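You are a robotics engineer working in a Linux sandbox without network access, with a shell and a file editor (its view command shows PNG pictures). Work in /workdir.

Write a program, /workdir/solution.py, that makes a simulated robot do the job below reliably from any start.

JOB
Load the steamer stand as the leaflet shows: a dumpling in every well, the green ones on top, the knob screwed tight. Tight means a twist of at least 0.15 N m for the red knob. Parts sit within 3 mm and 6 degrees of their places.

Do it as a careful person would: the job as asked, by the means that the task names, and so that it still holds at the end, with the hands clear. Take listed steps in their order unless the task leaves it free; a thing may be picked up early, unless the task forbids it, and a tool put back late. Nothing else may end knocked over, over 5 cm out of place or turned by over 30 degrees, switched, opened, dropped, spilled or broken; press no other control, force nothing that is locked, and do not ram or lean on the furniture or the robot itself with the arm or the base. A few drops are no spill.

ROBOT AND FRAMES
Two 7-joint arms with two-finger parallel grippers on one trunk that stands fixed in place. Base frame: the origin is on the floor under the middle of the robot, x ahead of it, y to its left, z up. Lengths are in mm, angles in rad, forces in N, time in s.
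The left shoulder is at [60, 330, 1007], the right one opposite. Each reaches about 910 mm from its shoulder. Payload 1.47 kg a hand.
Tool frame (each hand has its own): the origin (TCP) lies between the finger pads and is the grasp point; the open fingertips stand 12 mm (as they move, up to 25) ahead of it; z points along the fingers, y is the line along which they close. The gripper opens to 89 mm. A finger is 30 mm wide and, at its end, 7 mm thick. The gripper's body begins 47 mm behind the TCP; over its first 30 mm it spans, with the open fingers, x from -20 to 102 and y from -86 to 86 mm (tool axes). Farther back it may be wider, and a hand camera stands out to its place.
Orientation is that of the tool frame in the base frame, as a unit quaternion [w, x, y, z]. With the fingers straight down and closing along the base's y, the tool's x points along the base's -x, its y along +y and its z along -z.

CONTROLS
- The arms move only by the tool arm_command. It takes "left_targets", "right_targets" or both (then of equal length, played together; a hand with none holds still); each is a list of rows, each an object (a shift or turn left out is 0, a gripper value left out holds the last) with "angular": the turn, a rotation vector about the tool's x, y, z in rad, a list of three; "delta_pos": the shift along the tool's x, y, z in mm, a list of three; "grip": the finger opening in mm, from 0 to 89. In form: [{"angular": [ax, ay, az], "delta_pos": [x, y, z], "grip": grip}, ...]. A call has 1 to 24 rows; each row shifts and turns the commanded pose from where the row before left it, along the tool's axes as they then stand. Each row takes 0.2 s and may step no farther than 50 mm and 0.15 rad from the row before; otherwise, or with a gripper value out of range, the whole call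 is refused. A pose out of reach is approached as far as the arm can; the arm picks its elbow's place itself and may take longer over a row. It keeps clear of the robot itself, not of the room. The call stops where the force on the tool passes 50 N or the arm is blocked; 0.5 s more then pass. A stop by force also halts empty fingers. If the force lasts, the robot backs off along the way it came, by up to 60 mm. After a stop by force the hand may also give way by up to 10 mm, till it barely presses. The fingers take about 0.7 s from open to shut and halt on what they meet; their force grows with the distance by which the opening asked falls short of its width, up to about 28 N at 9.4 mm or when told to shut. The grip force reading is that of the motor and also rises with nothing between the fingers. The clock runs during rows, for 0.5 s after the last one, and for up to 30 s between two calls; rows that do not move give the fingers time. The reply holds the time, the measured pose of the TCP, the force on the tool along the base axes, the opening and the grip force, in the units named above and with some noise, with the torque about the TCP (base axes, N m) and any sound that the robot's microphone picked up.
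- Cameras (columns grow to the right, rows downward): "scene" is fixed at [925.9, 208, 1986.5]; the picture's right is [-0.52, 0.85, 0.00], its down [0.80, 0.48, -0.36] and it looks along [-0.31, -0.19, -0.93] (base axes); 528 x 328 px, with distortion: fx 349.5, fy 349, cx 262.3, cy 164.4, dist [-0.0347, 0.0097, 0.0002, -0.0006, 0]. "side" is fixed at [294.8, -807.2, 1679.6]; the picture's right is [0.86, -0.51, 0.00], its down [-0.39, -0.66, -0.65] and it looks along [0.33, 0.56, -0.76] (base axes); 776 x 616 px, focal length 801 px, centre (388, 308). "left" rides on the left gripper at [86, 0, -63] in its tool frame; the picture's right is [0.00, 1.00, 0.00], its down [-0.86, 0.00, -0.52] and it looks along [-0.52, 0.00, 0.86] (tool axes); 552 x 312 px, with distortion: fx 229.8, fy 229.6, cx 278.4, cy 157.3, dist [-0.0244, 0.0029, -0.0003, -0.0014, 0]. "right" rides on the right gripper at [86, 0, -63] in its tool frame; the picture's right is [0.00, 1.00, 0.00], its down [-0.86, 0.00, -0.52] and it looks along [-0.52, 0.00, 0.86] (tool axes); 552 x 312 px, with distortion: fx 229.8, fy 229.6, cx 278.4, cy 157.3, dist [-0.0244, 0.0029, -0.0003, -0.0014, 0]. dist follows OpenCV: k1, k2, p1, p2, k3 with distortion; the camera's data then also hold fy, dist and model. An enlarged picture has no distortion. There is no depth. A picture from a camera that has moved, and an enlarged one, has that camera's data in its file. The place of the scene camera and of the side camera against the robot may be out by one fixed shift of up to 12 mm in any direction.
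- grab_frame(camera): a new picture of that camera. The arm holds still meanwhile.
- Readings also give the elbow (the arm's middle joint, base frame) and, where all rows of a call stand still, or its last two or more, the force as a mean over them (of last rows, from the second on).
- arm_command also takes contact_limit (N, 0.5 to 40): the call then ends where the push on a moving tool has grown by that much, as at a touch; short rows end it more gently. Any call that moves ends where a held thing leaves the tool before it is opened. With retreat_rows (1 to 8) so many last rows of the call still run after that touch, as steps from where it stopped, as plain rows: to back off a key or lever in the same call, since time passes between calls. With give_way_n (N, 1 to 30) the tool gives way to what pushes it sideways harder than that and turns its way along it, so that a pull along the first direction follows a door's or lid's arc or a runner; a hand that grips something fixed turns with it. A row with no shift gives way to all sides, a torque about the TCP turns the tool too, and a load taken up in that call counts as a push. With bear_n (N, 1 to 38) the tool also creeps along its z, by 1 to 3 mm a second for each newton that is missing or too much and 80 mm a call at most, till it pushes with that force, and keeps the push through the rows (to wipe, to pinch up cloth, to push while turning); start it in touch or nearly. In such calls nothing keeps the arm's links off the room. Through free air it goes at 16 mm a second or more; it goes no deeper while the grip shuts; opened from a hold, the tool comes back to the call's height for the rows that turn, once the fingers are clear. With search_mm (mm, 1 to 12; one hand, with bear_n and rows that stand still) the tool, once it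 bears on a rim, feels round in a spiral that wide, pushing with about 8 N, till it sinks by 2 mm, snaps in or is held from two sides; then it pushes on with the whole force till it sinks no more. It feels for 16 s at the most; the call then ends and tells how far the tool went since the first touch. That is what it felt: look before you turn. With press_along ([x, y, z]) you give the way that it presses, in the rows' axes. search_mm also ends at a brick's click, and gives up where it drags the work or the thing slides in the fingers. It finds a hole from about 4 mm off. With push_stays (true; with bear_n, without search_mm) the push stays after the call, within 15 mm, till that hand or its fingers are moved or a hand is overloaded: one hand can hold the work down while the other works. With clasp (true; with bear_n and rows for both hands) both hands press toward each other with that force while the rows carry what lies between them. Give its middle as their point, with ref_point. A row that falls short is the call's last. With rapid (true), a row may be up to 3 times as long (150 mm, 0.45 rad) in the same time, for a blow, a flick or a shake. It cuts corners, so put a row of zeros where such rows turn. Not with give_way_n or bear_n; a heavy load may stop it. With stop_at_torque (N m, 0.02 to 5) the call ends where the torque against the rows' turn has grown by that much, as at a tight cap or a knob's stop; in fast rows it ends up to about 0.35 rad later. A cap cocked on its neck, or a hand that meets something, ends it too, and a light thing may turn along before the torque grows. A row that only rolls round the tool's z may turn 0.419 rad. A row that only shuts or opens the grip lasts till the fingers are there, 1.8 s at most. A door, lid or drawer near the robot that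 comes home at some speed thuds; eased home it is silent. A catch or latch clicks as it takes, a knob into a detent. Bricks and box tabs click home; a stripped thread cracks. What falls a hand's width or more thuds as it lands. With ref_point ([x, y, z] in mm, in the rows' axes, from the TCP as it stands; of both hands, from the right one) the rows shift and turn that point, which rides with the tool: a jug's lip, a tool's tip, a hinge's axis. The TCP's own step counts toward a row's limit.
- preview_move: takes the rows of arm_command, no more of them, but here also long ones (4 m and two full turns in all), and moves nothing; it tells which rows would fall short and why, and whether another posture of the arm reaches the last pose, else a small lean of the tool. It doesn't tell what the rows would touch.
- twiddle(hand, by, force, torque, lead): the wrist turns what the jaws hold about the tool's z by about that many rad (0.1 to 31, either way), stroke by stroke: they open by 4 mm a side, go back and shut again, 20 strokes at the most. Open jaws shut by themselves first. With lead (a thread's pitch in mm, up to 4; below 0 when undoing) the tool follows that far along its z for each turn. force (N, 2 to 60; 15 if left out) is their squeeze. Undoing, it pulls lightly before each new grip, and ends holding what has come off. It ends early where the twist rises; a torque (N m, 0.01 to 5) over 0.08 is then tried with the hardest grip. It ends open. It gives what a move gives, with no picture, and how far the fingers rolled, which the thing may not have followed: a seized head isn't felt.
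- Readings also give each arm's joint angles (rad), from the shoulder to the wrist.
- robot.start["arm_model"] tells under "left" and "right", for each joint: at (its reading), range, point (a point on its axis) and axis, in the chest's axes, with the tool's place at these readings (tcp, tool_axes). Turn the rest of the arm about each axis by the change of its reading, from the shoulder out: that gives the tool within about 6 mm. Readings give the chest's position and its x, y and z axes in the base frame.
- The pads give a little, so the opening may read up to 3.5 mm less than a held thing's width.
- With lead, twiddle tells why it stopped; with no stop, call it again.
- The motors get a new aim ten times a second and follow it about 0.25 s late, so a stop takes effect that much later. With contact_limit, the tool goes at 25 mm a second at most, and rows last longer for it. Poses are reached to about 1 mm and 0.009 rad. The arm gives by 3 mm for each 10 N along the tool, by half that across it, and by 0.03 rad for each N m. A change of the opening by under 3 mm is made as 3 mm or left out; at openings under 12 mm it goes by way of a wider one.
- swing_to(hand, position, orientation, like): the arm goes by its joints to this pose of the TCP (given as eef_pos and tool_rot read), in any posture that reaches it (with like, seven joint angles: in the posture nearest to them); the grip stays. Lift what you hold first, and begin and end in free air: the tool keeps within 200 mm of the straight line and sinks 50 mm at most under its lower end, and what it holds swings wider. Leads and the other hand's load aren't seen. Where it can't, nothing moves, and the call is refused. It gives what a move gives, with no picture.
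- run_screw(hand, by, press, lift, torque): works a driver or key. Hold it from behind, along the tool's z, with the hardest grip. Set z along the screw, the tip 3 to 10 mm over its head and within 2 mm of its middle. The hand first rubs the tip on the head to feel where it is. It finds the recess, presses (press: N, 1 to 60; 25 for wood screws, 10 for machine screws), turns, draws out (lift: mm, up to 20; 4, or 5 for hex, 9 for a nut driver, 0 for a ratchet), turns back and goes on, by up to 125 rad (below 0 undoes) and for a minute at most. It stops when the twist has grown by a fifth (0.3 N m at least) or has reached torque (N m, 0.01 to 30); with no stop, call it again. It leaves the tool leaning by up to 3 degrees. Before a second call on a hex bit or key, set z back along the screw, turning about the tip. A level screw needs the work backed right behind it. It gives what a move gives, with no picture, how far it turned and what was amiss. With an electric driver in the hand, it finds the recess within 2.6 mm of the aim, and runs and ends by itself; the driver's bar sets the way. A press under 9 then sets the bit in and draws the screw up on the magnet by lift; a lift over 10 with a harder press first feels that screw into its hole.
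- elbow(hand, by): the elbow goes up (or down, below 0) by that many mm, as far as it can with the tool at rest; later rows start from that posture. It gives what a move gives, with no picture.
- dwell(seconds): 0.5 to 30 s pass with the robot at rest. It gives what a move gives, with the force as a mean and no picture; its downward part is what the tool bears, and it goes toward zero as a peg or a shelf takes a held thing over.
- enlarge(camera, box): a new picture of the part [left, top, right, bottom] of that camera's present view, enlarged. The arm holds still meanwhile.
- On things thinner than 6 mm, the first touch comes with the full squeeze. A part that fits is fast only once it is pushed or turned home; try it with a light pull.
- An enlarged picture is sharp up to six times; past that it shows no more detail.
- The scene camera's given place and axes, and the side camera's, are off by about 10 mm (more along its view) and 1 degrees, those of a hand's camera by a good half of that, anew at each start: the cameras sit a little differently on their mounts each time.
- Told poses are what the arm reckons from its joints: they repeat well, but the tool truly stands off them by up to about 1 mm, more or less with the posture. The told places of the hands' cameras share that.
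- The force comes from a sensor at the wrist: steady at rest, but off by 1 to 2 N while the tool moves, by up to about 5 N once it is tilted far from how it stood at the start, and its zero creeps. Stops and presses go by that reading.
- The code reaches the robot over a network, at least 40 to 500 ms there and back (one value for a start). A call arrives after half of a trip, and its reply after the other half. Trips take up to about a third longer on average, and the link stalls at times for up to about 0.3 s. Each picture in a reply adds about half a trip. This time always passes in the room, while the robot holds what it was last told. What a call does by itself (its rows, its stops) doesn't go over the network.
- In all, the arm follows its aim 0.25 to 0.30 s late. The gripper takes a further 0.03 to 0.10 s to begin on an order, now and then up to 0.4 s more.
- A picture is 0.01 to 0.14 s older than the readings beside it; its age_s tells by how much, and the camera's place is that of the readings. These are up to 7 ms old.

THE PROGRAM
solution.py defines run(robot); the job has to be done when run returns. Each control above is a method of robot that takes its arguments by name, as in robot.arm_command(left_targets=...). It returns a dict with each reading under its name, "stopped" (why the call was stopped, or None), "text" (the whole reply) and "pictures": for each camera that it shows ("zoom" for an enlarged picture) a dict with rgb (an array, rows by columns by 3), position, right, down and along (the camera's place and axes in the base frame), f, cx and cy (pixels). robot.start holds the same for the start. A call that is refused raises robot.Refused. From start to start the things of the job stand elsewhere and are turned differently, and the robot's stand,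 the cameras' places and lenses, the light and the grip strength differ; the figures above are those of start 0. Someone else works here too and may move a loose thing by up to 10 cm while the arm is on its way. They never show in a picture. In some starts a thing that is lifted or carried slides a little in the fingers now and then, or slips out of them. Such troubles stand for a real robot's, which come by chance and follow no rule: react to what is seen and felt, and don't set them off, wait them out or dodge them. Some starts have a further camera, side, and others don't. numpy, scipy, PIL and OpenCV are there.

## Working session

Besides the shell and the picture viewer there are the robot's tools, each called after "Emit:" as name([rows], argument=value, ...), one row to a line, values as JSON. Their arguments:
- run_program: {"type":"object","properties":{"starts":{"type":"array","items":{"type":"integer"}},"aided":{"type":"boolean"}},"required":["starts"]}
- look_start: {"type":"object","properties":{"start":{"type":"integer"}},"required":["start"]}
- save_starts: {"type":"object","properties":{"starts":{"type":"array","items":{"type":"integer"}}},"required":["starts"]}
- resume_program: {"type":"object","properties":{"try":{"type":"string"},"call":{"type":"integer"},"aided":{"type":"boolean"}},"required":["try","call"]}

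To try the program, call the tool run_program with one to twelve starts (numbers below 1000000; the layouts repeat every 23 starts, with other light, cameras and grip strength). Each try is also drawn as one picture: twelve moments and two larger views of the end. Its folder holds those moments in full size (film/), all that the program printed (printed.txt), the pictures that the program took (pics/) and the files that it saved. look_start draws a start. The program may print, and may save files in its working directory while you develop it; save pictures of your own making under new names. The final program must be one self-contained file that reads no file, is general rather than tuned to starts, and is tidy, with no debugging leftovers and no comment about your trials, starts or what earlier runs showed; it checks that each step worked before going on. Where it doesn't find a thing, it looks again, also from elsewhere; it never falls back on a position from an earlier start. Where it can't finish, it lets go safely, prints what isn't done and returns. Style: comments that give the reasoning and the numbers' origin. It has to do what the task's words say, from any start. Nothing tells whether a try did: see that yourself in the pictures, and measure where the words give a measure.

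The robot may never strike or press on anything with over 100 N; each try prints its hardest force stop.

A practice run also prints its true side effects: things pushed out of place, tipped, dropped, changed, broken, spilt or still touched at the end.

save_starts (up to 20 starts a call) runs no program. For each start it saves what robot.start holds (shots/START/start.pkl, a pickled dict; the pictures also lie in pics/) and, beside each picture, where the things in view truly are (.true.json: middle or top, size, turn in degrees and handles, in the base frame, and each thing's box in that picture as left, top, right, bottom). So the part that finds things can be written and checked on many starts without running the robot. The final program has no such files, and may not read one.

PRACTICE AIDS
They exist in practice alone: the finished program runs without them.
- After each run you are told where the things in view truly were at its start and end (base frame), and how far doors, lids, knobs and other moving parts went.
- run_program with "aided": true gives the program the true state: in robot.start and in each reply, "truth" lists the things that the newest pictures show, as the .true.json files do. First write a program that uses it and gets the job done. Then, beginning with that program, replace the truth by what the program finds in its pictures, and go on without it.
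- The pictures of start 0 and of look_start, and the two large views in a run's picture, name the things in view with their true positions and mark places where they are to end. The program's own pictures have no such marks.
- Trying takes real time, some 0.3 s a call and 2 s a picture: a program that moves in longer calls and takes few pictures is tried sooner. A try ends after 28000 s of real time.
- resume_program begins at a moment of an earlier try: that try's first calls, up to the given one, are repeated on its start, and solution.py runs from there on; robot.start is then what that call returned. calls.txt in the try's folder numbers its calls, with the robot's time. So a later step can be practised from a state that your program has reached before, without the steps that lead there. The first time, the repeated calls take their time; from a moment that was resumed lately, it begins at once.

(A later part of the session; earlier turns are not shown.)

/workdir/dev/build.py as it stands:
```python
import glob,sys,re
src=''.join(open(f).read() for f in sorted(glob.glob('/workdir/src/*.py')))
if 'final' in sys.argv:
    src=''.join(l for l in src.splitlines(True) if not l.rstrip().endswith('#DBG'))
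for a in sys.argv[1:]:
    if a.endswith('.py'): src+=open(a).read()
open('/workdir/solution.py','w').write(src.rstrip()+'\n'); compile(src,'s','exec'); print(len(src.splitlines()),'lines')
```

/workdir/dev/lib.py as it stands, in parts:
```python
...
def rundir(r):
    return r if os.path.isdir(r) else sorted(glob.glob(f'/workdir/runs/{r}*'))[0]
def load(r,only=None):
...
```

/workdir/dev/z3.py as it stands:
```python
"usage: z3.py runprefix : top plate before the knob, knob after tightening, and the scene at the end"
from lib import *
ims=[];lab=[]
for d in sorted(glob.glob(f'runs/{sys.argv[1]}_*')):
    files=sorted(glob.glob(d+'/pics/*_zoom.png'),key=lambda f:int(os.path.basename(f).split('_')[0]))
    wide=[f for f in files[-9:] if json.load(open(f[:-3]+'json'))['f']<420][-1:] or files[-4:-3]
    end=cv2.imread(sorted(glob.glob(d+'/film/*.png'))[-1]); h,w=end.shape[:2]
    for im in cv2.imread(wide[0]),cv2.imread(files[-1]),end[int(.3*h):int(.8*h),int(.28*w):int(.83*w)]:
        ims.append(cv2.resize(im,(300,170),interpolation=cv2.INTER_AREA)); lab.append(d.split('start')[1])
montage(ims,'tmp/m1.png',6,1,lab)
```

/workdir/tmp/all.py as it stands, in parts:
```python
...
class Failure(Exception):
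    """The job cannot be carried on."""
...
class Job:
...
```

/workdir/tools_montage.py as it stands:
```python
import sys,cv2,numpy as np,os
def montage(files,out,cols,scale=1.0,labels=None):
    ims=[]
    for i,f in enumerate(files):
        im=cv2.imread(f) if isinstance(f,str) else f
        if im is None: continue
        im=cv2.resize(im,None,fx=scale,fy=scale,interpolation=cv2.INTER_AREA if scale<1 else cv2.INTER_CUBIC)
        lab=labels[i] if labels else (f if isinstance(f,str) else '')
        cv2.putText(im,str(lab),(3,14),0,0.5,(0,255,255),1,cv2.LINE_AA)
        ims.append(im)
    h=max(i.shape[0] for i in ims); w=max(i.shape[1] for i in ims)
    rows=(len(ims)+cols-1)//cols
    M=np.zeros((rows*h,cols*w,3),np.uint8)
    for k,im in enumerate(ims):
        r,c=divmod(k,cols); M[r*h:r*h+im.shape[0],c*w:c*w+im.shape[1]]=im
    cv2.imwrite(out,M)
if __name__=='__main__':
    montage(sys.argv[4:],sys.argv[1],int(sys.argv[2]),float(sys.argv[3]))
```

View /workdir/tmp/m1.png

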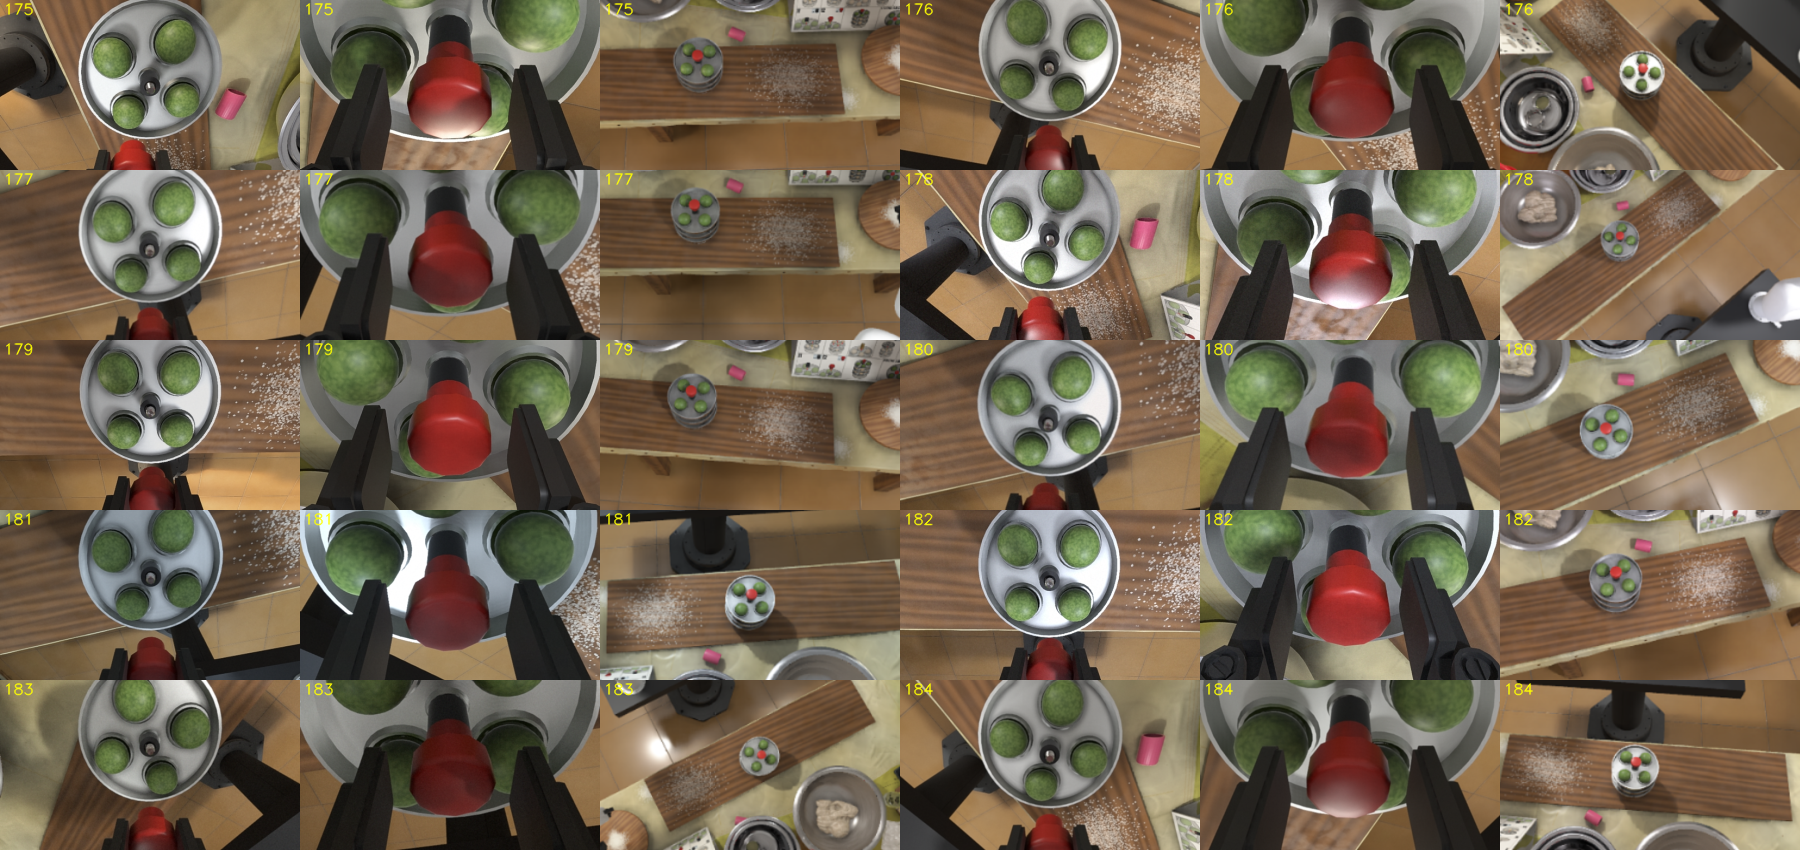

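Emit:
run_program(starts=[185,186,187,188,189,190,191,192,193,194])

```text
start 185: the program ran to its end; ended at 2003 s after 1089 calls; force stops 0; side effects: none; picture: runs/044_start185/film.png
truly, at the start (base frame, mm): steamer stand middle [578.0, 90.0, 853.0], turned -90.0 degrees; short spacer middle [453.0, 41.0, 780.0], turned -97.0 degrees; steamer plate middle [624.0, 622.0, 777.0], turned -29.0 degrees; wheat dumpling middle [693.0, -170.0, 779.0], turned 88.0 degrees; wheat dumpling middle [559.0, -241.0, 783.0], turned 71.0 degrees; wheat dumpling middle [473.0, 102.0, 783.0], turned 32.0 degrees; wheat dumpling middle [647.0, -347.0, 783.0], turned -16.0 degrees; long spacer middle [577.0, -184.0, 788.0], turned 46.0 degrees; steamer plate middle [516.0, 402.0, 777.0], turned -70.0 degrees; wheat dumpling middle [557.0, -308.0, 783.0], turned 71.0 degrees; wheat dumpling middle [491.0, -215.0, 783.0], turned 178.0 degrees; wheat dumpling middle [629.0, -237.0, 783.0], turned -145.0 degrees; wheat dumpling middle [559.0, -96.0, 783.0], turned -101.0 degrees; long spacer middle [603.0, -20.0, 788.0], turned -90.0 degrees; steamer plate middle [600.0, 254.0, 777.0], turned -50.0 degrees; spinach dumpling middle [534.0, -427.0, 774.0], turned 57.0 degrees
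truly, at the end (base frame, mm): steamer stand middle [580.0, 90.0, 853.0], turned -93.0 degrees; short spacer middle [580.0, 89.0, 914.0], turned 153.0 degrees; steamer plate middle [580.0, 89.0, 903.0], turned -93.0 degrees; wheat dumpling middle [552.0, 122.0, 867.0], turned -82.0 degrees; wheat dumpling middle [548.0, 61.0, 867.0], turned 93.0 degrees; wheat dumpling middle [607.0, 58.0, 821.0], turned 9.0 degrees; wheat dumpling middle [609.0, 58.0, 867.0], turned 17.0 degrees; long spacer middle [580.0, 90.0, 876.0], turned 73.0 degrees; steamer plate middle [580.0, 89.0, 857.0], turned -93.0 degrees; wheat dumpling middle [552.0, 122.0, 821.0], turned 108.0 degrees; wheat dumpling middle [612.0, 118.0, 867.0], turned -130.0 degrees; wheat dumpling middle [547.0, 61.0, 821.0], turned -108.0 degrees; wheat dumpling middle [613.0, 118.0, 821.0], turned -119.0 degrees; long spacer middle [580.0, 90.0, 830.0], turned -85.0 degrees; steamer plate middle [579.0, 90.0, 811.0], turned -93.0 degrees; spinach dumpling middle [551.0, 122.0, 913.0], turned -64.0 degrees
Step 1: the short spacer does not go over the rod.
Step 1: the short spacer is not on the rod.
Step 4: the wheat dumpling is not in the fingers as it should be.
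The stand is loaded and its knob is tight.

start 186: the program ran to its end; ended at 1902 s after 1155 calls; force stops 0; side effects: none; picture: runs/044_start186/film.png
truly, at the start (base frame, mm): steamer stand middle [578.0, -10.0, 853.0], turned -90.0 degrees; short spacer middle [703.0, -204.0, 769.0], turned 83.0 degrees; steamer plate middle [581.0, 487.0, 777.0], turned 87.0 degrees; wheat dumpling middle [630.0, -201.0, 783.0], turned 73.0 degrees; wheat dumpling middle [559.0, -341.0, 783.0], turned 71.0 degrees; wheat dumpling middle [556.0, -136.0, 783.0], turned -108.0 degrees; wheat dumpling middle [626.0, -268.0, 783.0], turned 137.0 degrees; long spacer middle [680.0, -239.0, 788.0], turned 70.0 degrees; steamer plate middle [516.0, 302.0, 777.0], turned -70.0 degrees; wheat dumpling middle [561.0, -420.0, 783.0], turned 123.0 degrees; wheat dumpling middle [490.0, -270.0, 783.0], turned -154.0 degrees; wheat dumpling middle [481.0, -345.0, 783.0], turned 101.0 degrees; wheat dumpling middle [559.0, -196.0, 783.0], turned -101.0 degrees; long spacer middle [467.0, -18.0, 788.0], turned 90.0 degrees; steamer plate middle [600.0, 154.0, 777.0], turned -50.0 degrees; spinach dumpling middle [465.0, -106.0, 783.0], turned 131.0 degrees
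truly, at the end (base frame, mm): steamer stand middle [579.0, -9.0, 853.0], turned -93.0 degrees; short spacer middle [579.0, -9.0, 914.0], turned -70.0 degrees; steamer plate middle [579.0, -9.0, 903.0], turned -4.0 degrees; wheat dumpling middle [608.0, -42.0, 867.0], turned 124.0 degrees; wheat dumpling middle [608.0, -42.0, 821.0], turned 107.0 degrees; wheat dumpling middle [547.0, -37.0, 821.0], turned -101.0 degrees; wheat dumpling middle [552.0, 23.0, 867.0], turned 173.0 degrees; long spacer middle [579.0, -9.0, 876.0], turned 101.0 degrees; steamer plate middle [579.0, -9.0, 857.0], turned -94.0 degrees; wheat dumpling middle [551.0, 23.0, 821.0], turned 159.0 degrees; wheat dumpling middle [612.0, 19.0, 821.0], turned 87.0 degrees; wheat dumpling middle [548.0, -37.0, 867.0], turned 132.0 degrees; wheat dumpling middle [611.0, 19.0, 867.0], turned -80.0 degrees; long spacer middle [578.0, -10.0, 830.0], turned 63.0 degrees; steamer plate middle [579.0, -10.0, 811.0], turned -94.0 degrees; spinach dumpling middle [607.0, -42.0, 913.0], turned 117.0 degrees
Step 3: a wheat dumpling is not where it was.
Step 5: a part slipped out of the fingers.
Step 10: a part slipped out of the fingers.
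Step 10: a part slipped out of the fingers.
The stand is loaded and its knob is tight.

start 187: the program ran to its end; ended at 1286 s after 721 calls; force stops 0; side effects: none; picture: runs/044_start187/film.png
truly, at the start (base frame, mm): steamer stand middle [678.0, 90.0, 853.0], turned -90.0 degrees; short spacer middle [774.0, 29.0, 780.0], turned 26.0 degrees; steamer plate middle [678.0, 611.0, 777.0], turned 150.0 degrees; wheat dumpling middle [560.0, -95.0, 783.0], turned 153.0 degrees; wheat dumpling middle [659.0, -241.0, 783.0], turned 71.0 degrees; wheat dumpling middle [562.0, -164.0, 783.0], turned 81.0 degrees; wheat dumpling middle [726.0, -168.0, 783.0], turned 137.0 degrees; long spacer middle [564.0, -20.0, 788.0], turned -56.0 degrees; steamer plate middle [616.0, 402.0, 777.0], turned -70.0 degrees; wheat dumpling middle [657.0, -308.0, 783.0], turned 71.0 degrees; wheat dumpling middle [669.0, -391.0, 779.0], turned 118.0 degrees; wheat dumpling middle [744.0, -253.0, 783.0], turned 18.0 degrees; wheat dumpling middle [659.0, -96.0, 783.0], turned -101.0 degrees; long spacer middle [555.0, 173.0, 788.0], turned -23.0 degrees; steamer plate middle [700.0, 254.0, 777.0], turned -50.0 degrees; spinach dumpling middle [586.0, -270.0, 783.0], turned -105.0 degrees
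truly, at the end (base frame, mm): steamer stand middle [677.0, 91.0, 853.0], turned -98.0 degrees; short spacer middle [677.0, 91.0, 914.0], turned -14.0 degrees; steamer plate middle [677.0, 91.0, 903.0], turned 83.0 degrees; wheat dumpling middle [711.0, 117.0, 821.0], turned 164.0 degrees; wheat dumpling middle [704.0, 56.0, 867.0], turned 82.0 degrees; wheat dumpling middle [651.0, 125.0, 821.0], turned 93.0 degrees; wheat dumpling middle [643.0, 65.0, 821.0], turned 149.0 degrees; long spacer middle [676.0, 91.0, 876.0], turned -46.0 degrees; steamer plate middle [677.0, 91.0, 857.0], turned -98.0 degrees; wheat dumpling middle [712.0, 116.0, 867.0], turned 7.0 degrees; wheat dumpling middle [650.0, 125.0, 867.0], turned -122.0 degrees; wheat dumpling middle [643.0, 65.0, 867.0], turned 50.0 degrees; wheat dumpling middle [703.0, 56.0, 821.0], turned 2.0 degrees; long spacer middle [676.0, 92.0, 830.0], turned -46.0 degrees; steamer plate middle [677.0, 91.0, 811.0], turned -98.0 degrees; spinach dumpling middle [644.0, 64.0, 913.0], turned -73.0 degrees
The stand is loaded and its knob is tight.

start 188: the program ran to its end; ended at 1861 s after 988 calls; force stops 0; side effects: none; picture: runs/044_start188/film.png
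truly, at the start (base frame, mm): steamer stand middle [678.0, 40.0, 853.0], turned -90.0 degrees; short spacer middle [570.0, 128.0, 780.0], turned 157.0 degrees; steamer plate middle [673.0, 587.0, 777.0], turned 150.0 degrees; wheat dumpling middle [573.0, -135.0, 783.0], turned -103.0 degrees; wheat dumpling middle [659.0, -291.0, 783.0], turned 71.0 degrees; wheat dumpling middle [550.0, -58.0, 783.0], turned -153.0 degrees; wheat dumpling middle [695.0, -479.0, 774.0], turned 16.0 degrees; long spacer middle [551.0, 25.0, 788.0], turned -97.0 degrees; steamer plate middle [616.0, 352.0, 777.0], turned -70.0 degrees; wheat dumpling middle [608.0, -79.0, 783.0], turned 87.0 degrees; wheat dumpling middle [727.0, -216.0, 783.0], turned 164.0 degrees; wheat dumpling middle [598.0, -439.0, 779.0], turned 148.0 degrees; wheat dumpling middle [668.0, -138.0, 783.0], turned 164.0 degrees; long spacer middle [607.0, -204.0, 788.0], turned -145.0 degrees; steamer plate middle [700.0, 204.0, 777.0], turned -50.0 degrees; spinach dumpling middle [731.0, -151.0, 783.0], turned 42.0 degrees
truly, at the end (base frame, mm): steamer stand middle [682.0, 40.0, 853.0], turned -106.0 degrees; short spacer middle [682.0, 40.0, 914.0], turned 142.0 degrees; steamer plate middle [682.0, 41.0, 903.0], turned 164.0 degrees; wheat dumpling middle [704.0, 4.0, 867.0], turned -109.0 degrees; wheat dumpling middle [721.0, 62.0, 867.0], turned 143.0 degrees; wheat dumpling middle [719.0, 62.0, 821.0], turned -164.0 degrees; wheat dumpling middle [662.0, 79.0, 867.0], turned -30.0 degrees; long spacer middle [683.0, 40.0, 830.0], turned -108.0 degrees; steamer plate middle [682.0, 41.0, 857.0], turned -106.0 degrees; wheat dumpling middle [704.0, 2.0, 821.0], turned 72.0 degrees; wheat dumpling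 middle [662.0, 79.0, 821.0], turned -177.0 degrees; wheat dumpling middle [645.0, 21.0, 867.0], turned 167.0 degrees; wheat dumpling middle [645.0, 21.0, 821.0], turned 152.0 degrees; long spacer middle [682.0, 40.0, 876.0], turned -145.0 degrees; steamer plate middle [682.0, 41.0, 811.0], turned -16.0 degrees; spinach dumpling middle [719.0, 61.0, 913.0], turned 21.0 degrees
Step 2: the fingers met something on the way to the plate.
Step 8: a part slipped out of the fingers.
The stand is loaded and its knob is tight.

start 189: the program ran to its end; ended at 1485 s after 844 calls; force stops 0; side effects: none; picture: runs/044_start189/film.png
truly, at the start (base frame, mm): steamer stand middle [628.0, -60.0, 853.0], turned -90.0 degrees; short spacer middle [539.0, -203.0, 780.0], turned -77.0 degrees; steamer plate middle [610.0, 458.0, 777.0], turned -165.0 degrees; wheat dumpling middle [672.0, -226.0, 783.0], turned 168.0 degrees; wheat dumpling middle [609.0, -391.0, 783.0], turned 71.0 degrees; wheat dumpling middle [537.0, -251.0, 783.0], turned 104.0 degrees; wheat dumpling middle [722.0, -332.0, 783.0], turned -144.0 degrees; long spacer middle [591.0, -161.0, 788.0], turned 139.0 degrees; steamer plate middle [566.0, 252.0, 777.0], turned -70.0 degrees; wheat dumpling middle [607.0, -458.0, 783.0], turned 71.0 degrees; wheat dumpling middle [540.0, -320.0, 783.0], turned -154.0 degrees; wheat dumpling middle [670.0, -576.0, 774.0], turned 62.0 degrees; wheat dumpling middle [609.0, -246.0, 783.0], turned -101.0 degrees; long spacer middle [510.0, -168.0, 788.0], turned -80.0 degrees; steamer plate middle [650.0, 104.0, 777.0], turned -50.0 degrees; spinach dumpling middle [522.0, -424.0, 783.0], turned -54.0 degrees
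truly, at the end (base frame, mm): steamer stand middle [629.0, -60.0, 853.0], turned -91.0 degrees; short spacer middle [628.0, -60.0, 914.0], turned -70.0 degrees; steamer plate middle [629.0, -60.0, 903.0], turned 179.0 degrees; wheat dumpling middle [661.0, -30.0, 821.0], turned 165.0 degrees; wheat dumpling middle [598.0, -89.0, 821.0], turned 110.0 degrees; wheat dumpling middle [658.0, -90.0, 821.0], turned 128.0 degrees; wheat dumpling middle [599.0, -29.0, 867.0], turned -105.0 degrees; long spacer middle [629.0, -60.0, 830.0], turned -39.0 degrees; steamer plate middle [629.0, -60.0, 857.0], turned -91.0 degrees; wheat dumpling middle [660.0, -30.0, 867.0], turned 124.0 degrees; wheat dumpling middle [598.0, -28.0, 821.0], turned -135.0 degrees; wheat dumpling middle [597.0, -90.0, 867.0], turned -26.0 degrees; wheat dumpling middle [658.0, -90.0, 867.0], turned -92.0 degrees; long spacer middle [629.0, -60.0, 876.0], turned -81.0 degrees; steamer plate middle [629.0, -59.0, 811.0], turned -91.0 degrees; spinach dumpling middle [599.0, -29.0, 913.0], turned -15.0 degrees
The stand is loaded and its knob is tight.

start 190: the program ran to its end; ended at 1829 s after 976 calls; force stops 0; side effects: none; picture: runs/044_start190/film.png
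truly, at the start (base frame, mm): steamer stand middle [628.0, 40.0, 853.0], turned -90.0 degrees; short spacer middle [497.0, 27.0, 780.0], turned 163.0 degrees; steamer plate middle [599.0, 562.0, 777.0], turned 26.0 degrees; wheat dumpling middle [680.0, -151.0, 783.0], turned 73.0 degrees; wheat dumpling middle [588.0, -285.0, 783.0], turned -86.0 degrees; wheat dumpling middle [614.0, -132.0, 783.0], turned 167.0 degrees; wheat dumpling middle [522.0, -55.0, 783.0], turned 119.0 degrees; long spacer middle [578.0, -78.0, 788.0], turned 113.0 degrees; steamer plate middle [566.0, 352.0, 777.0], turned -70.0 degrees; wheat dumpling middle [729.0, -382.0, 783.0], turned -3.0 degrees; wheat dumpling middle [527.0, -201.0, 783.0], turned 119.0 degrees; wheat dumpling middle [658.0, -226.0, 783.0], turned 72.0 degrees; wheat dumpling middle [724.0, -222.0, 783.0], turned 55.0 degrees; long spacer middle [543.0, -136.0, 788.0], turned 43.0 degrees; steamer plate middle [650.0, 204.0, 777.0], turned -50.0 degrees; spinach dumpling middle [502.0, -285.0, 783.0], turned -15.0 degrees
truly, at the end (base frame, mm): steamer stand middle [628.0, 40.0, 853.0], turned -90.0 degrees; short spacer middle [628.0, 40.0, 792.0], turned 161.0 degrees; steamer plate middle [629.0, 40.0, 903.0], turned -1.0 degrees; wheat dumpling middle [598.0, 71.0, 821.0], turned -151.0 degrees; wheat dumpling middle [598.0, 11.0, 867.0], turned 14.0 degrees; wheat dumpling middle [596.0, 10.0, 821.0], turned -126.0 degrees; wheat dumpling middle [658.0, 69.0, 821.0], turned 122.0 degrees; long spacer middle [629.0, 40.0, 830.0], turned 124.0 degrees; steamer plate middle [628.0, 40.0, 857.0], turned -91.0 degrees; wheat dumpling middle [599.0, 71.0, 867.0], turned 36.0 degrees; wheat dumpling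 middle [656.0, 8.0, 821.0], turned 127.0 degrees; wheat dumpling middle [659.0, 10.0, 867.0], turned 106.0 degrees; wheat dumpling middle [660.0, 70.0, 867.0], turned 64.0 degrees; long spacer middle [628.0, 40.0, 876.0], turned 57.0 degrees; steamer plate middle [628.0, 40.0, 811.0], turned -92.0 degrees; spinach dumpling middle [658.0, 10.0, 913.0], turned 9.0 degrees
Step 2: the fingers met something on the way to the plate.
Step 6: a part slipped out of the fingers.
Step 6: the wheat dumpling may not sit in the middle of its well.
The stand is loaded and its knob is tight.

start 191: the program ran to its end; ended at 1312 s after 741 calls; force stops 0; side effects: none; picture: runs/044_start191/film.png
truly, at the start (base frame, mm): steamer stand middle [628.0, 40.0, 853.0], turned -90.0 degrees; short spacer middle [510.0, 220.0, 780.0], turned -95.0 degrees; steamer plate middle [708.0, 573.0, 777.0], turned 161.0 degrees; wheat dumpling middle [702.0, -117.0, 783.0], turned 171.0 degrees; wheat dumpling middle [662.0, -415.0, 783.0], turned 5.0 degrees; wheat dumpling middle [529.0, -116.0, 783.0], turned -82.0 degrees; wheat dumpling middle [613.0, -296.0, 783.0], turned -89.0 degrees; long spacer middle [722.0, 15.0, 788.0], turned 102.0 degrees; steamer plate middle [566.0, 352.0, 777.0], turned -70.0 degrees; wheat dumpling middle [728.0, -412.0, 783.0], turned -79.0 degrees; wheat dumpling middle [529.0, -198.0, 783.0], turned 97.0 degrees; wheat dumpling middle [700.0, -250.0, 783.0], turned -14.0 degrees; wheat dumpling middle [689.0, -352.0, 783.0], turned 65.0 degrees; long spacer middle [496.0, -69.0, 788.0], turned 117.0 degrees; steamer plate middle [650.0, 204.0, 777.0], turned -50.0 degrees; spinach dumpling middle [608.0, -414.0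, 783.0], turned -1.0 degrees
truly, at the end (base frame, mm): steamer stand middle [628.0, 40.0, 853.0], turned -91.0 degrees; short spacer middle [628.0, 41.0, 914.0], turned -118.0 degrees; steamer plate middle [628.0, 41.0, 903.0], turned 89.0 degrees; wheat dumpling middle [658.0, 9.0, 821.0], turned -165.0 degrees; wheat dumpling middle [598.0, 10.0, 867.0], turned 45.0 degrees; wheat dumpling middle [660.0, 69.0, 821.0], turned -63.0 degrees; wheat dumpling middle [599.0, 70.0, 821.0], turned -54.0 degrees; long spacer middle [627.0, 40.0, 876.0], turned -23.0 degrees; steamer plate middle [628.0, 40.0, 857.0], turned -91.0 degrees; wheat dumpling middle [598.0, 71.0, 867.0], turned -40.0 degrees; wheat dumpling middle [598.0, 11.0, 821.0], turned 153.0 degrees; wheat dumpling middle [660.0, 70.0, 867.0], turned 11.0 degrees; wheat dumpling middle [658.0, 9.0, 867.0], turned 85.0 degrees; long spacer middle [628.0, 41.0, 830.0], turned 128.0 degrees; steamer plate middle [629.0, 40.0, 811.0], turned -91.0 degrees; spinach dumpling middle [598.0, 71.0, 913.0], turned 50.0 degrees
The stand is loaded and its knob is tight.

start 192: the program ran to its end; ended at 1731 s after 1106 calls; force stops 0; side effects: none; picture: runs/044_start192/film.png
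truly, at the start (base frame, mm): steamer stand middle [628.0, -60.0, 853.0], turned -90.0 degrees; short spacer middle [494.0, -191.0, 780.0], turned 178.0 degrees; steamer plate middle [603.0, 461.0, 777.0], turned -23.0 degrees; wheat dumpling middle [639.0, -184.0, 783.0], turned -6.0 degrees; wheat dumpling middle [568.0, -164.0, 783.0], turned -175.0 degrees; wheat dumpling middle [543.0, -230.0, 783.0], turned 91.0 degrees; wheat dumpling middle [679.0, -295.0, 783.0], turned 50.0 degrees; long spacer middle [766.0, -144.0, 769.0], turned 97.0 degrees; steamer plate middle [566.0, 252.0, 777.0], turned -70.0 degrees; wheat dumpling middle [710.0, -503.0, 783.0], turned -50.0 degrees; wheat dumpling middle [540.0, -320.0, 783.0], turned -154.0 degrees; wheat dumpling middle [675.0, -399.0, 783.0], turned -171.0 degrees; wheat dumpling middle [609.0, -246.0, 783.0], turned -101.0 degrees; long spacer middle [495.0, -80.0, 788.0], turned -170.0 degrees; steamer plate middle [650.0, 104.0, 777.0], turned -50.0 degrees; spinach dumpling middle [536.0, -386.0, 783.0], turned -81.0 degrees
truly, at the end (base frame, mm): steamer stand middle [627.0, -61.0, 853.0], turned -94.0 degrees; short spacer middle [628.0, -61.0, 792.0], turned -176.0 degrees; steamer plate middle [628.0, -61.0, 903.0], turned -94.0 degrees; wheat dumpling middle [660.0, -31.0, 821.0], turned -33.0 degrees; wheat dumpling middle [660.0, -33.0, 867.0], turned 169.0 degrees; wheat dumpling middle [598.0, -29.0, 821.0], turned 127.0 degrees; wheat dumpling middle [657.0, -93.0, 867.0], turned 67.0 degrees; long spacer middle [627.0, -62.0, 876.0], turned -26.0 degrees; steamer plate middle [628.0, -61.0, 857.0], turned -94.0 degrees; wheat dumpling middle [595.0, -88.0, 821.0], turned -12.0 degrees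; wheat dumpling middle [600.0, -28.0, 867.0], turned -117.0 degrees; wheat dumpling middle [596.0, -89.0, 867.0], turned -136.0 degrees; wheat dumpling middle [655.0, -93.0, 821.0], turned -65.0 degrees; long spacer middle [627.0, -61.0, 830.0], turned -162.0 degrees; steamer plate middle [627.0, -61.0, 811.0], turned -94.0 degrees; spinach dumpling middle [660.0, -33.0, 913.0], turned -70.0 degrees
Step 3: a part slipped out of the fingers.
Step 6: a part slipped out of the fingers.
Step 16: a part slipped out of the fingers.
Step 17: a part slipped out of the fingers.
The stand is loaded and its knob is tight.

start 193: the program ran to its end; ended at 1845 s after 1111 calls; force stops 0; side effects: none; picture: runs/044_start193/film.png
truly, at the start (base frame, mm): steamer stand middle [578.0, -10.0, 853.0], turned -90.0 degrees; short spacer middle [558.0, -147.0, 780.0], turned 127.0 degrees; steamer plate middle [530.0, 497.0, 777.0], turned 12.0 degrees; wheat dumpling middle [630.0, -201.0, 783.0], turned 73.0 degrees; wheat dumpling middle [591.0, -353.0, 783.0], turned 58.0 degrees; wheat dumpling middle [466.0, -210.0, 783.0], turned -169.0 degrees; wheat dumpling middle [675.0, -266.0, 783.0], turned -49.0 degrees; long spacer middle [480.0, -385.0, 788.0], turned 111.0 degrees; steamer plate middle [516.0, 302.0, 777.0], turned -70.0 degrees; wheat dumpling middle [634.0, -530.0, 774.0], turned -151.0 degrees; wheat dumpling middle [490.0, -270.0, 783.0], turned -154.0 degrees; wheat dumpling middle [459.0, -442.0, 783.0], turned 77.0 degrees; wheat dumpling middle [559.0, -196.0, 783.0], turned -101.0 degrees; long spacer middle [460.0, 3.0, 788.0], turned 32.0 degrees; steamer plate middle [600.0, 154.0, 777.0], turned -50.0 degrees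; spinach dumpling middle [461.0, -139.0, 783.0], turned 76.0 degrees
truly, at the end (base frame, mm): steamer stand middle [577.0, -11.0, 853.0], turned -94.0 degrees; short spacer middle [577.0, -10.0, 914.0], turned 65.0 degrees; steamer plate middle [578.0, -11.0, 903.0], turned -95.0 degrees; wheat dumpling middle [606.0, -44.0, 867.0], turned 99.0 degrees; wheat dumpling middle [550.0, 22.0, 821.0], turned 110.0 degrees; wheat dumpling middle [610.0, 18.0, 821.0], turned 177.0 degrees; wheat dumpling middle [550.0, 23.0, 867.0], turned -17.0 degrees; long spacer middle [577.0, -11.0, 876.0], turned 156.0 degrees; steamer plate middle [578.0, -11.0, 857.0], turned -95.0 degrees; wheat dumpling middle [545.0, -39.0, 867.0], turned -106.0 degrees; wheat dumpling middle [606.0, -43.0, 821.0], turned -116.0 degrees; wheat dumpling middle [545.0, -38.0, 821.0], turned 124.0 degrees; wheat dumpling middle [610.0, 16.0, 867.0], turned -100.0 degrees; long spacer middle [578.0, -11.0, 830.0], turned 2.0 degrees; steamer plate middle [577.0, -10.0, 811.0], turned 86.0 degrees; spinach dumpling middle [611.0, 17.0, 913.0], turned 92.0 degrees
Step 3: a part slipped out of the fingers.
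Step 12: the wheat dumpling is not in the fingers as it should be.
Step 14: a part slipped out of the fingers.
Step 20: a part slipped out of the fingers.
The stand is loaded and its knob is tight.

start 194: the program ran to its end; ended at 1961 s after 1127 calls; force stops 0; side effects: none; picture: runs/044_start194/film.png
truly, at the start (base frame, mm): steamer stand middle [678.0, 40.0, 853.0], turned -90.0 degrees; short spacer middle [558.0, 176.0, 780.0], turned 156.0 degrees; steamer plate middle [743.0, 565.0, 777.0], turned 47.0 degrees; wheat dumpling middle [730.0, -151.0, 783.0], turned 73.0 degrees; wheat dumpling middle [659.0, -291.0, 783.0], turned 71.0 degrees; wheat dumpling middle [587.0, -151.0, 783.0], turned 104.0 degrees; wheat dumpling middle [764.0, -258.0, 783.0], turned 31.0 degrees; long spacer middle [546.0, 20.0, 788.0], turned -152.0 degrees; steamer plate middle [616.0, 352.0, 777.0], turned -70.0 degrees; wheat dumpling middle [635.0, -369.0, 783.0], turned -139.0 degrees; wheat dumpling middle [648.0, -110.0, 783.0], turned -83.0 degrees; wheat dumpling middle [753.0, -331.0, 783.0], turned -23.0 degrees; wheat dumpling middle [562.0, -86.0, 783.0], turned -156.0 degrees; long spacer middle [571.0, -214.0, 788.0], turned 47.0 degrees; steamer plate middle [700.0, 204.0, 777.0], turned -50.0 degrees; spinach dumpling middle [556.0, -312.0, 783.0], turned 77.0 degrees
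truly, at the end (base frame, mm): steamer stand middle [679.0, 37.0, 853.0], turned -93.0 degrees; short spacer middle [679.0, 37.0, 792.0], turned 146.0 degrees; steamer plate middle [679.0, 38.0, 903.0], turned -5.0 degrees; wheat dumpling middle [646.0, 8.0, 821.0], turned 91.0 degrees; wheat dumpling middle [708.0, 5.0, 867.0], turned 52.0 degrees; wheat dumpling middle [650.0, 69.0, 867.0], turned 113.0 degrees; wheat dumpling middle [651.0, 69.0, 821.0], turned 18.0 degrees; long spacer middle [680.0, 37.0, 830.0], turned -147.0 degrees; steamer plate middle [679.0, 38.0, 857.0], turned -94.0 degrees; wheat dumpling middle [648.0, 9.0, 867.0], turned -123.0 degrees; wheat dumpling middle [707.0, 5.0, 821.0], turned -74.0 degrees; wheat dumpling middle [711.0, 67.0, 867.0], turned 6.0 degrees; wheat dumpling middle [710.0, 66.0, 821.0], turned -144.0 degrees; long spacer middle [679.0, 37.0, 876.0], turned 62.0 degrees; steamer plate middle [679.0, 37.0, 811.0], turned -93.0 degrees; spinach dumpling middle [707.0, 5.0, 913.0], turned 88.0 degrees
Step 6: a part slipped out of the fingers.
Step 17: a part slipped out of the fingers.
Step 18: a part slipped out of the fingers.
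The stand is loaded and its knob is tight.
```

```bash
cd /workdir && python3 dev/z3.py 044; for d in runs/04[34]_*; do echo $d $(grep twiddle $d/calls.txt | wc -l); done | tr '\n' ' '; tail -42 runs/044_start188/calls.txt | tr '\n' ';'
```

```text
runs/043_start175 3 runs/043_start176 3 runs/043_start177 3 runs/043_start178 3 runs/043_start179 3 runs/043_start180 3 runs/043_start181 3 runs/043_start182 3 runs/043_start183 3 runs/043_start184 3 runs/044_start185 3 runs/044_start186 3 runs/044_start187 3 runs/044_start188 3 runs/044_start189 3 runs/044_start190 3 runs/044_start191 3 runs/044_start192 3 runs/044_start193 3 runs/044_start194 3 947 1636.4 s arm_command;948 1637.8 s arm_command;949 1638.0 s enlarge;950 1639.8 s arm_command;951 1641.2 s arm_command;952 1645.6 s arm_command;953 1649.6 s arm_command;954 1651.0 s elbow;955 1653.0 s arm_command;956 1653.3 s enlarge;957 1654.8 s arm_command;958 1656.1 s arm_command;959 1659.5 s arm_command;960 1660.7 s arm_command;961 1661.9 s dwell;962 1663.9 s arm_command;963 1665.0 s arm_command;964 1667.6 s arm_command;965 1669.2 s arm_command;966 1669.4 s enlarge;967 1669.8 s enlarge;968 1670.3 s enlarge;969 1671.6 s arm_command;970 1672.8 s arm_command;971 1674.2 s arm_command;972 1675.6 s arm_command;973 1678.9 s arm_command;974 1680.0 s arm_command;975 1682.2 s arm_command;976 1683.3 s arm_command;977 1685.0 s arm_command;978 1686.2 s arm_command;979 1749.8 s twiddle;980 1751.0 s arm_command;981 1812.6 s twiddle;982 1813.6 s arm_command;983 1851.0 s twiddle;984 1851.2 s enlarge;985 1853.1 s arm_command;986 1854.9 s arm_command;987 1857.1 s arm_command;988 1861.2 s arm_command;
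```

View /workdir/tmp/m1.png

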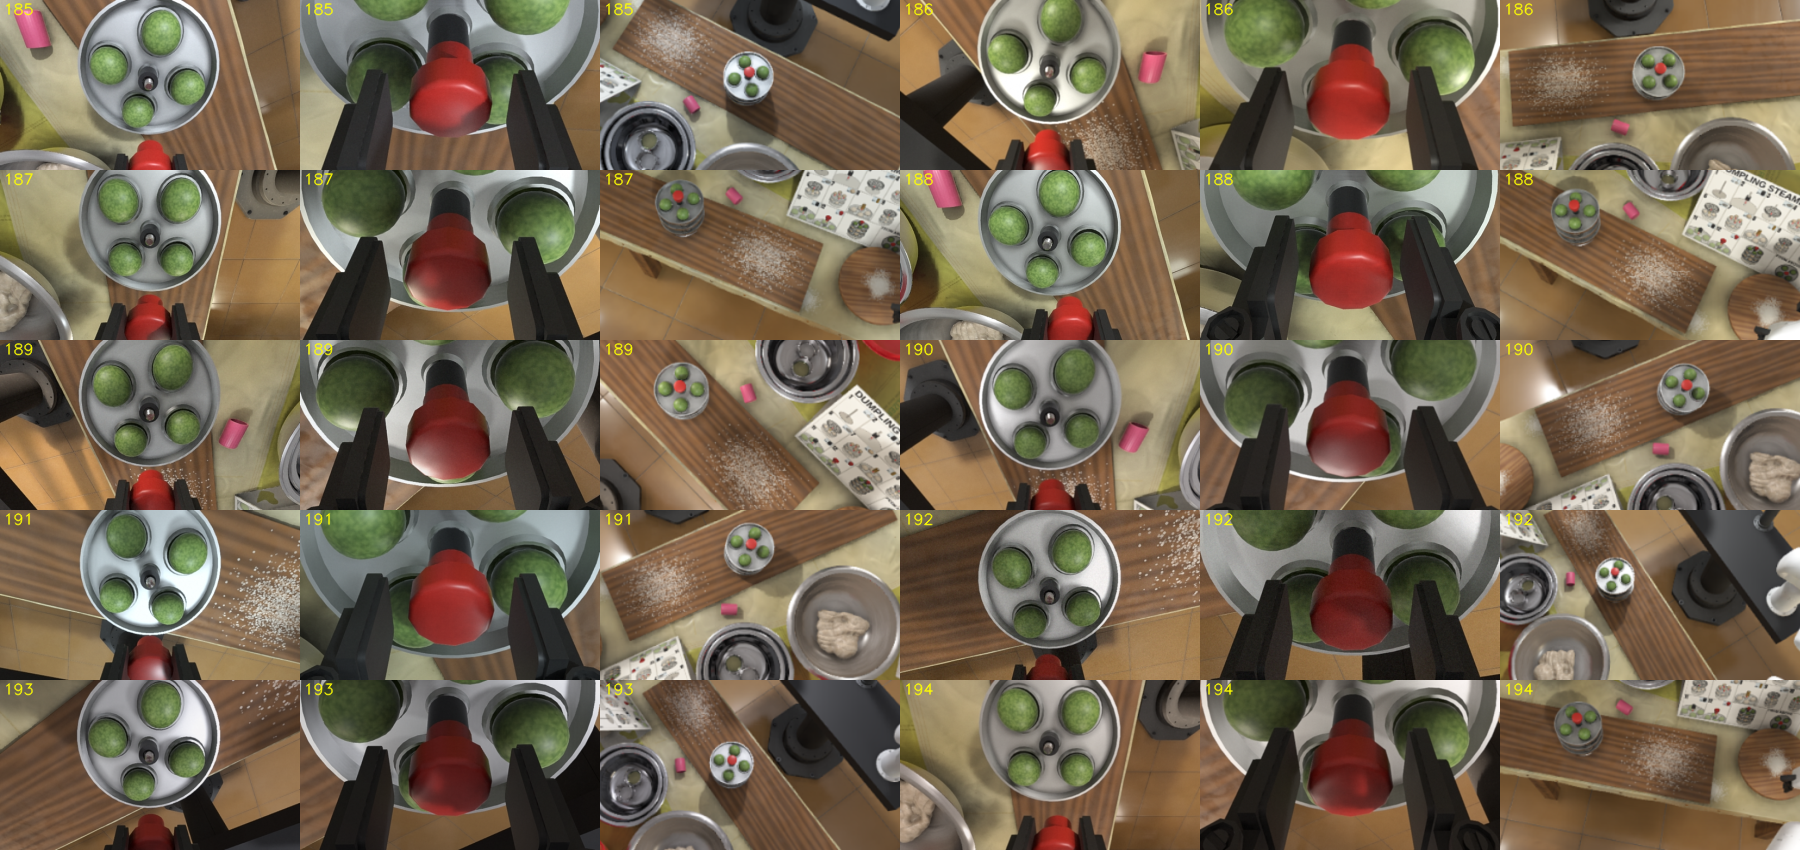

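```bash
cd /workdir && python3 - <<'E'
import numpy as np
# start: stand x y yaw | plate yaws | dumpling x y ...   (true end places as reported, whole mm)
D='''175 629 -9 -96|-7 -96 -96|656 -42 602 25 656 -42 601 26 663 19 662 19 596 -35 595 -36 663 18
176 627 -60 -91|-1 -91 -91|598 -28 596 -88 657 -90 659 -29 596 -89 598 -28 658 -90 658 -29 598 -29
177 628 -8 -92|178 -92 -92|658 21 596 -36 597 23 596 -36 598 25 659 21 657 -39 656 -39 599 23
178 630 -12 -92|87 -93 -2|663 17 599 -41 601 18 599 -41 601 19 662 17 659 -43 660 -44 602 20
179 621 47 -93|87 -93 -93|590 19 592 80 652 75 590 18 653 76 593 77 650 16 649 15 593 78
180 628 -10 -90|90 -90 -90|659 21 597 -40 598 20 659 20 597 -40 658 -40 598 20 657 -40 659 19
181 578 90 -91|-180 -91 -1|547 61 549 121 607 60 549 121 546 61 607 59 610 120 609 119 607 121
182 680 38 -91|179 -91 -91|651 71 710 9 712 68 650 9 710 7 712 68 650 70 649 10 709 8
183 623 -10 -95|88 -92 84|657 17 592 -40 650 -43 596 24 652 -42 591 -36 655 20 594 20 592 -39
184 578 38 -91|-90 -90 -91|609 68 548 9 549 9 549 69 608 7 610 68 549 69 608 7 548 69
185 580 90 -93|-93 -93 -93|552 122 548 61 607 58 609 58 552 122 612 118 547 61 613 118 551 122
186 579 -9 -93|-4 -94 -94|608 -42 608 -42 547 -37 552 23 551 23 612 19 548 -37 611 19 607 -42
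187 677 91 -98|83 -98 -98|711 117 704 56 651 125 643 65 712 116 650 125 643 65 703 56 644 64
188 682 40 -106|164 -106 -16|704 4 721 62 719 62 662 79 704 2 662 79 645 21 645 21 719 61
189 629 -60 -91|179 -91 -91|661 -30 598 -89 658 -90 599 -29 660 -30 598 -28 597 -90 658 -90 599 -29
190 628 40 -90|-1 -91 -92|598 71 598 11 596 10 658 69 599 71 656 8 659 10 660 70 658 10
191 628 40 -91|89 -91 -91|658 9 598 10 660 69 599 70 598 71 598 11 660 70 658 9 598 71
192 627 -61 -94|-94 -94 -94|660 -31 660 -33 598 -29 657 -93 595 -88 600 -28 596 -89 655 -93 660 -33
193 577 -11 -94|-95 -95 86|606 -44 550 22 610 18 550 23 545 -39 606 -43 545 -38 610 16 611 17
194 679 37 -93|-5 -94 -93|646 8 708 5 650 69 651 69 648 9 707 5 711 67 710 66 707 5'''
for l in D.split('\n'):
    s,p,d=[np.array(x.split(),float) for x in l.split('|')]
    a=np.radians(s[3]+45+90*np.arange(4)); W=s[1:3]+43*np.c_[np.cos(a),np.sin(a)]
    e=np.linalg.norm(d.reshape(-1,1,2)-W,axis=2).min(1)
    print(int(s[0]),'dumpling off max %.1f'%e.max(),'plate yaw vs stand',abs((p-s[3]+45)%90-45).max(),'stand turned',abs(s[3]+90))
E
python3 - <<'E'
import sys; sys.path.insert(0,'/workdir/dev')
from lib import *
ims=[];lab=[]
for r,t0,t1 in (('044_start185',110,420),('044_start188',120,400),('044_start190',120,400)):
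    d=rundir(r); E=[(int(c[0]),float(c[1])) for c in map(str.split,open(d+'/calls.txt')) if c[3]=='enlarge']
    files=sorted(glob.glob(d+'/pics/*_zoom.png'),key=lambda f:int(os.path.basename(f).split('_')[0])); n=0
    for (k,t),f in list(zip(E,files))[30:]:
        j=json.load(open(f[:-3]+'json'))
        if j['along'][2]>-0.985 and n<12:
            n+=1; ims.append(cv2.resize(cv2.imread(f),(280,158),interpolation=cv2.INTER_AREA)); lab.append(f"{r[-3:]} {t:.0f}s {j['position'][0]:.0f},{j['position'][1]:.0f}")
montage(ims,'/workdir/tmp/m1.png',6,1,lab)
E
```

```text
175 dumpling off max 1.8 plate yaw vs stand 1.0 stand turned 6.0
176 dumpling off max 1.9 plate yaw vs stand 0.0 stand turned 1.0
177 dumpling off max 1.7 plate yaw vs stand 0.0 stand turned 2.0
178 dumpling off max 1.6 plate yaw vs stand 1.0 stand turned 2.0
179 dumpling off max 2.1 plate yaw vs stand 0.0 stand turned 3.0
180 dumpling off max 1.5 plate yaw vs stand 0.0 stand turned 0.0
181 dumpling off max 2.2 plate yaw vs stand 1.0 stand turned 1.0
182 dumpling off max 2.2 plate yaw vs stand 0.0 stand turned 1.0
183 dumpling off max 3.2 plate yaw vs stand 3.0 stand turned 5.0
184 dumpling off max 2.1 plate yaw vs stand 1.0 stand turned 1.0
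185 dumpling off max 1.8 plate yaw vs stand 0.0 stand turned 3.0
186 dumpling off max 1.8 plate yaw vs stand 1.0 stand turned 3.0
187 dumpling off max 1.7 plate yaw vs stand 1.0 stand turned 8.0
188 dumpling off max 2.0 plate yaw vs stand 0.0 stand turned 16.0
189 dumpling off max 1.6 plate yaw vs stand 0.0 stand turned 1.0
190 dumpling off max 2.9 plate yaw vs stand 2.0 stand turned 0.0
191 dumpling off max 1.4 plate yaw vs stand 0.0 stand turned 1.0
192 dumpling off max 1.9 plate yaw vs stand 0.0 stand turned 4.0
193 dumpling off max 2.0 plate yaw vs stand 1.0 stand turned 4.0
194 dumpling off max 1.2 plate yaw vs stand 2.0 stand turned 3.0
```

View /workdir/tmp/m1.png

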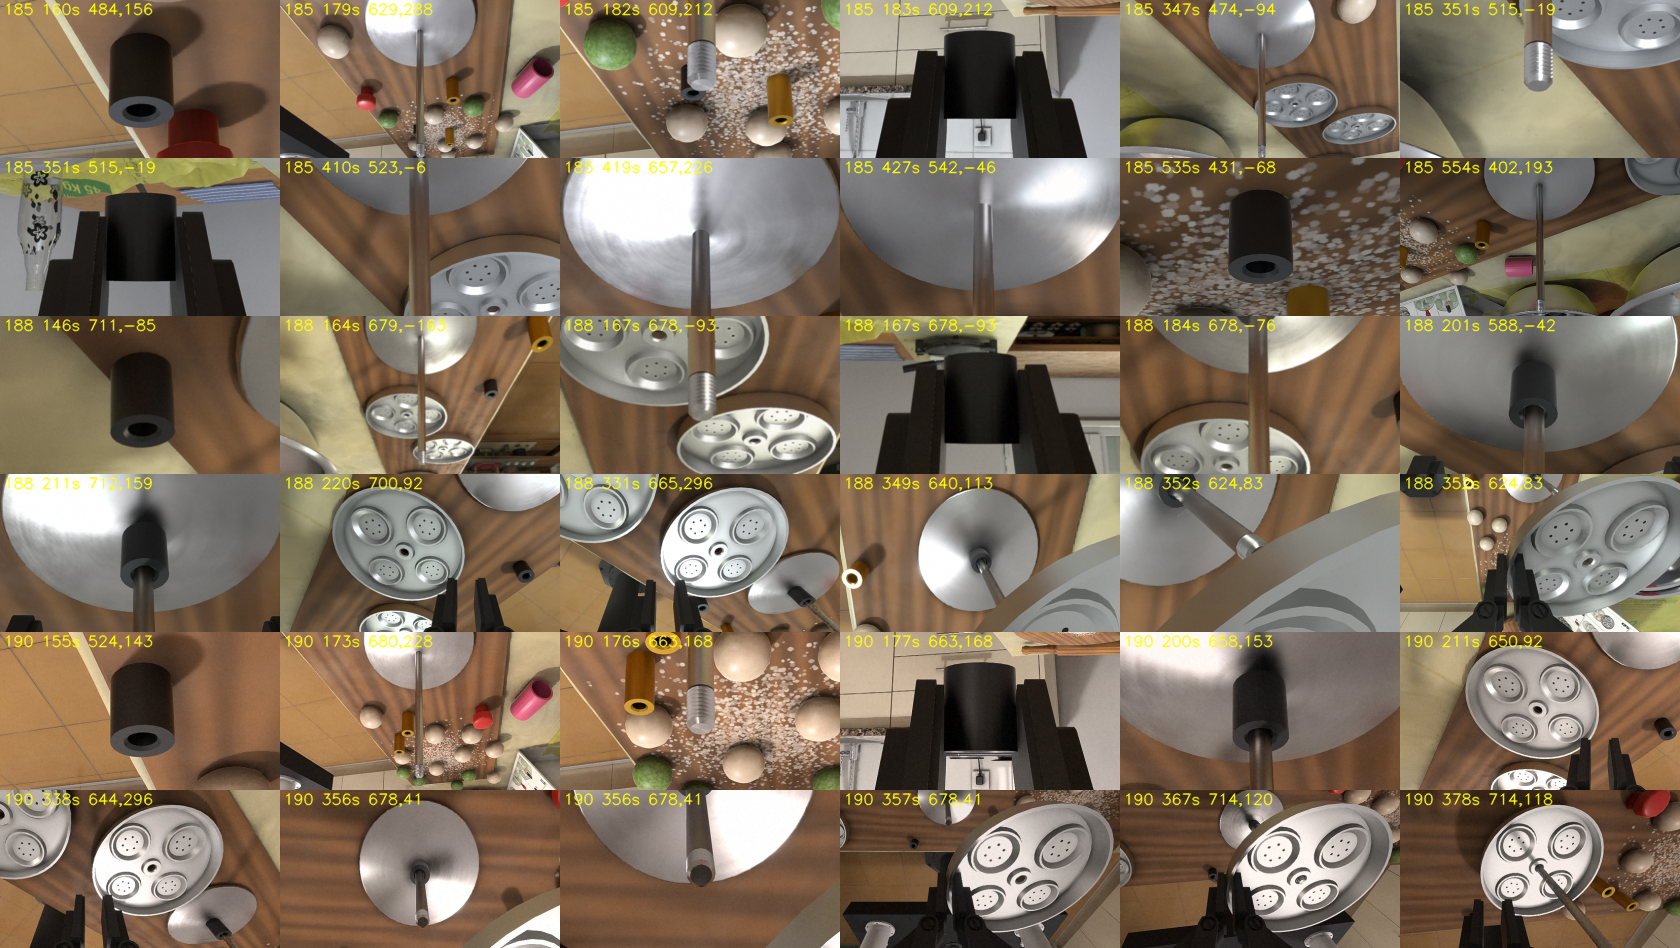

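```bash
cd /workdir && cat > dev/stop2.py <<'E'

_attempt = Job.attempt
def _short(self, kind):
    if len(self.load) >= 2: raise Failure("probe ends")
    return _attempt(self, kind)
Job.attempt = _short
E
python3 dev/build.py dev/stop2.py
```

```text
2235 lines
```

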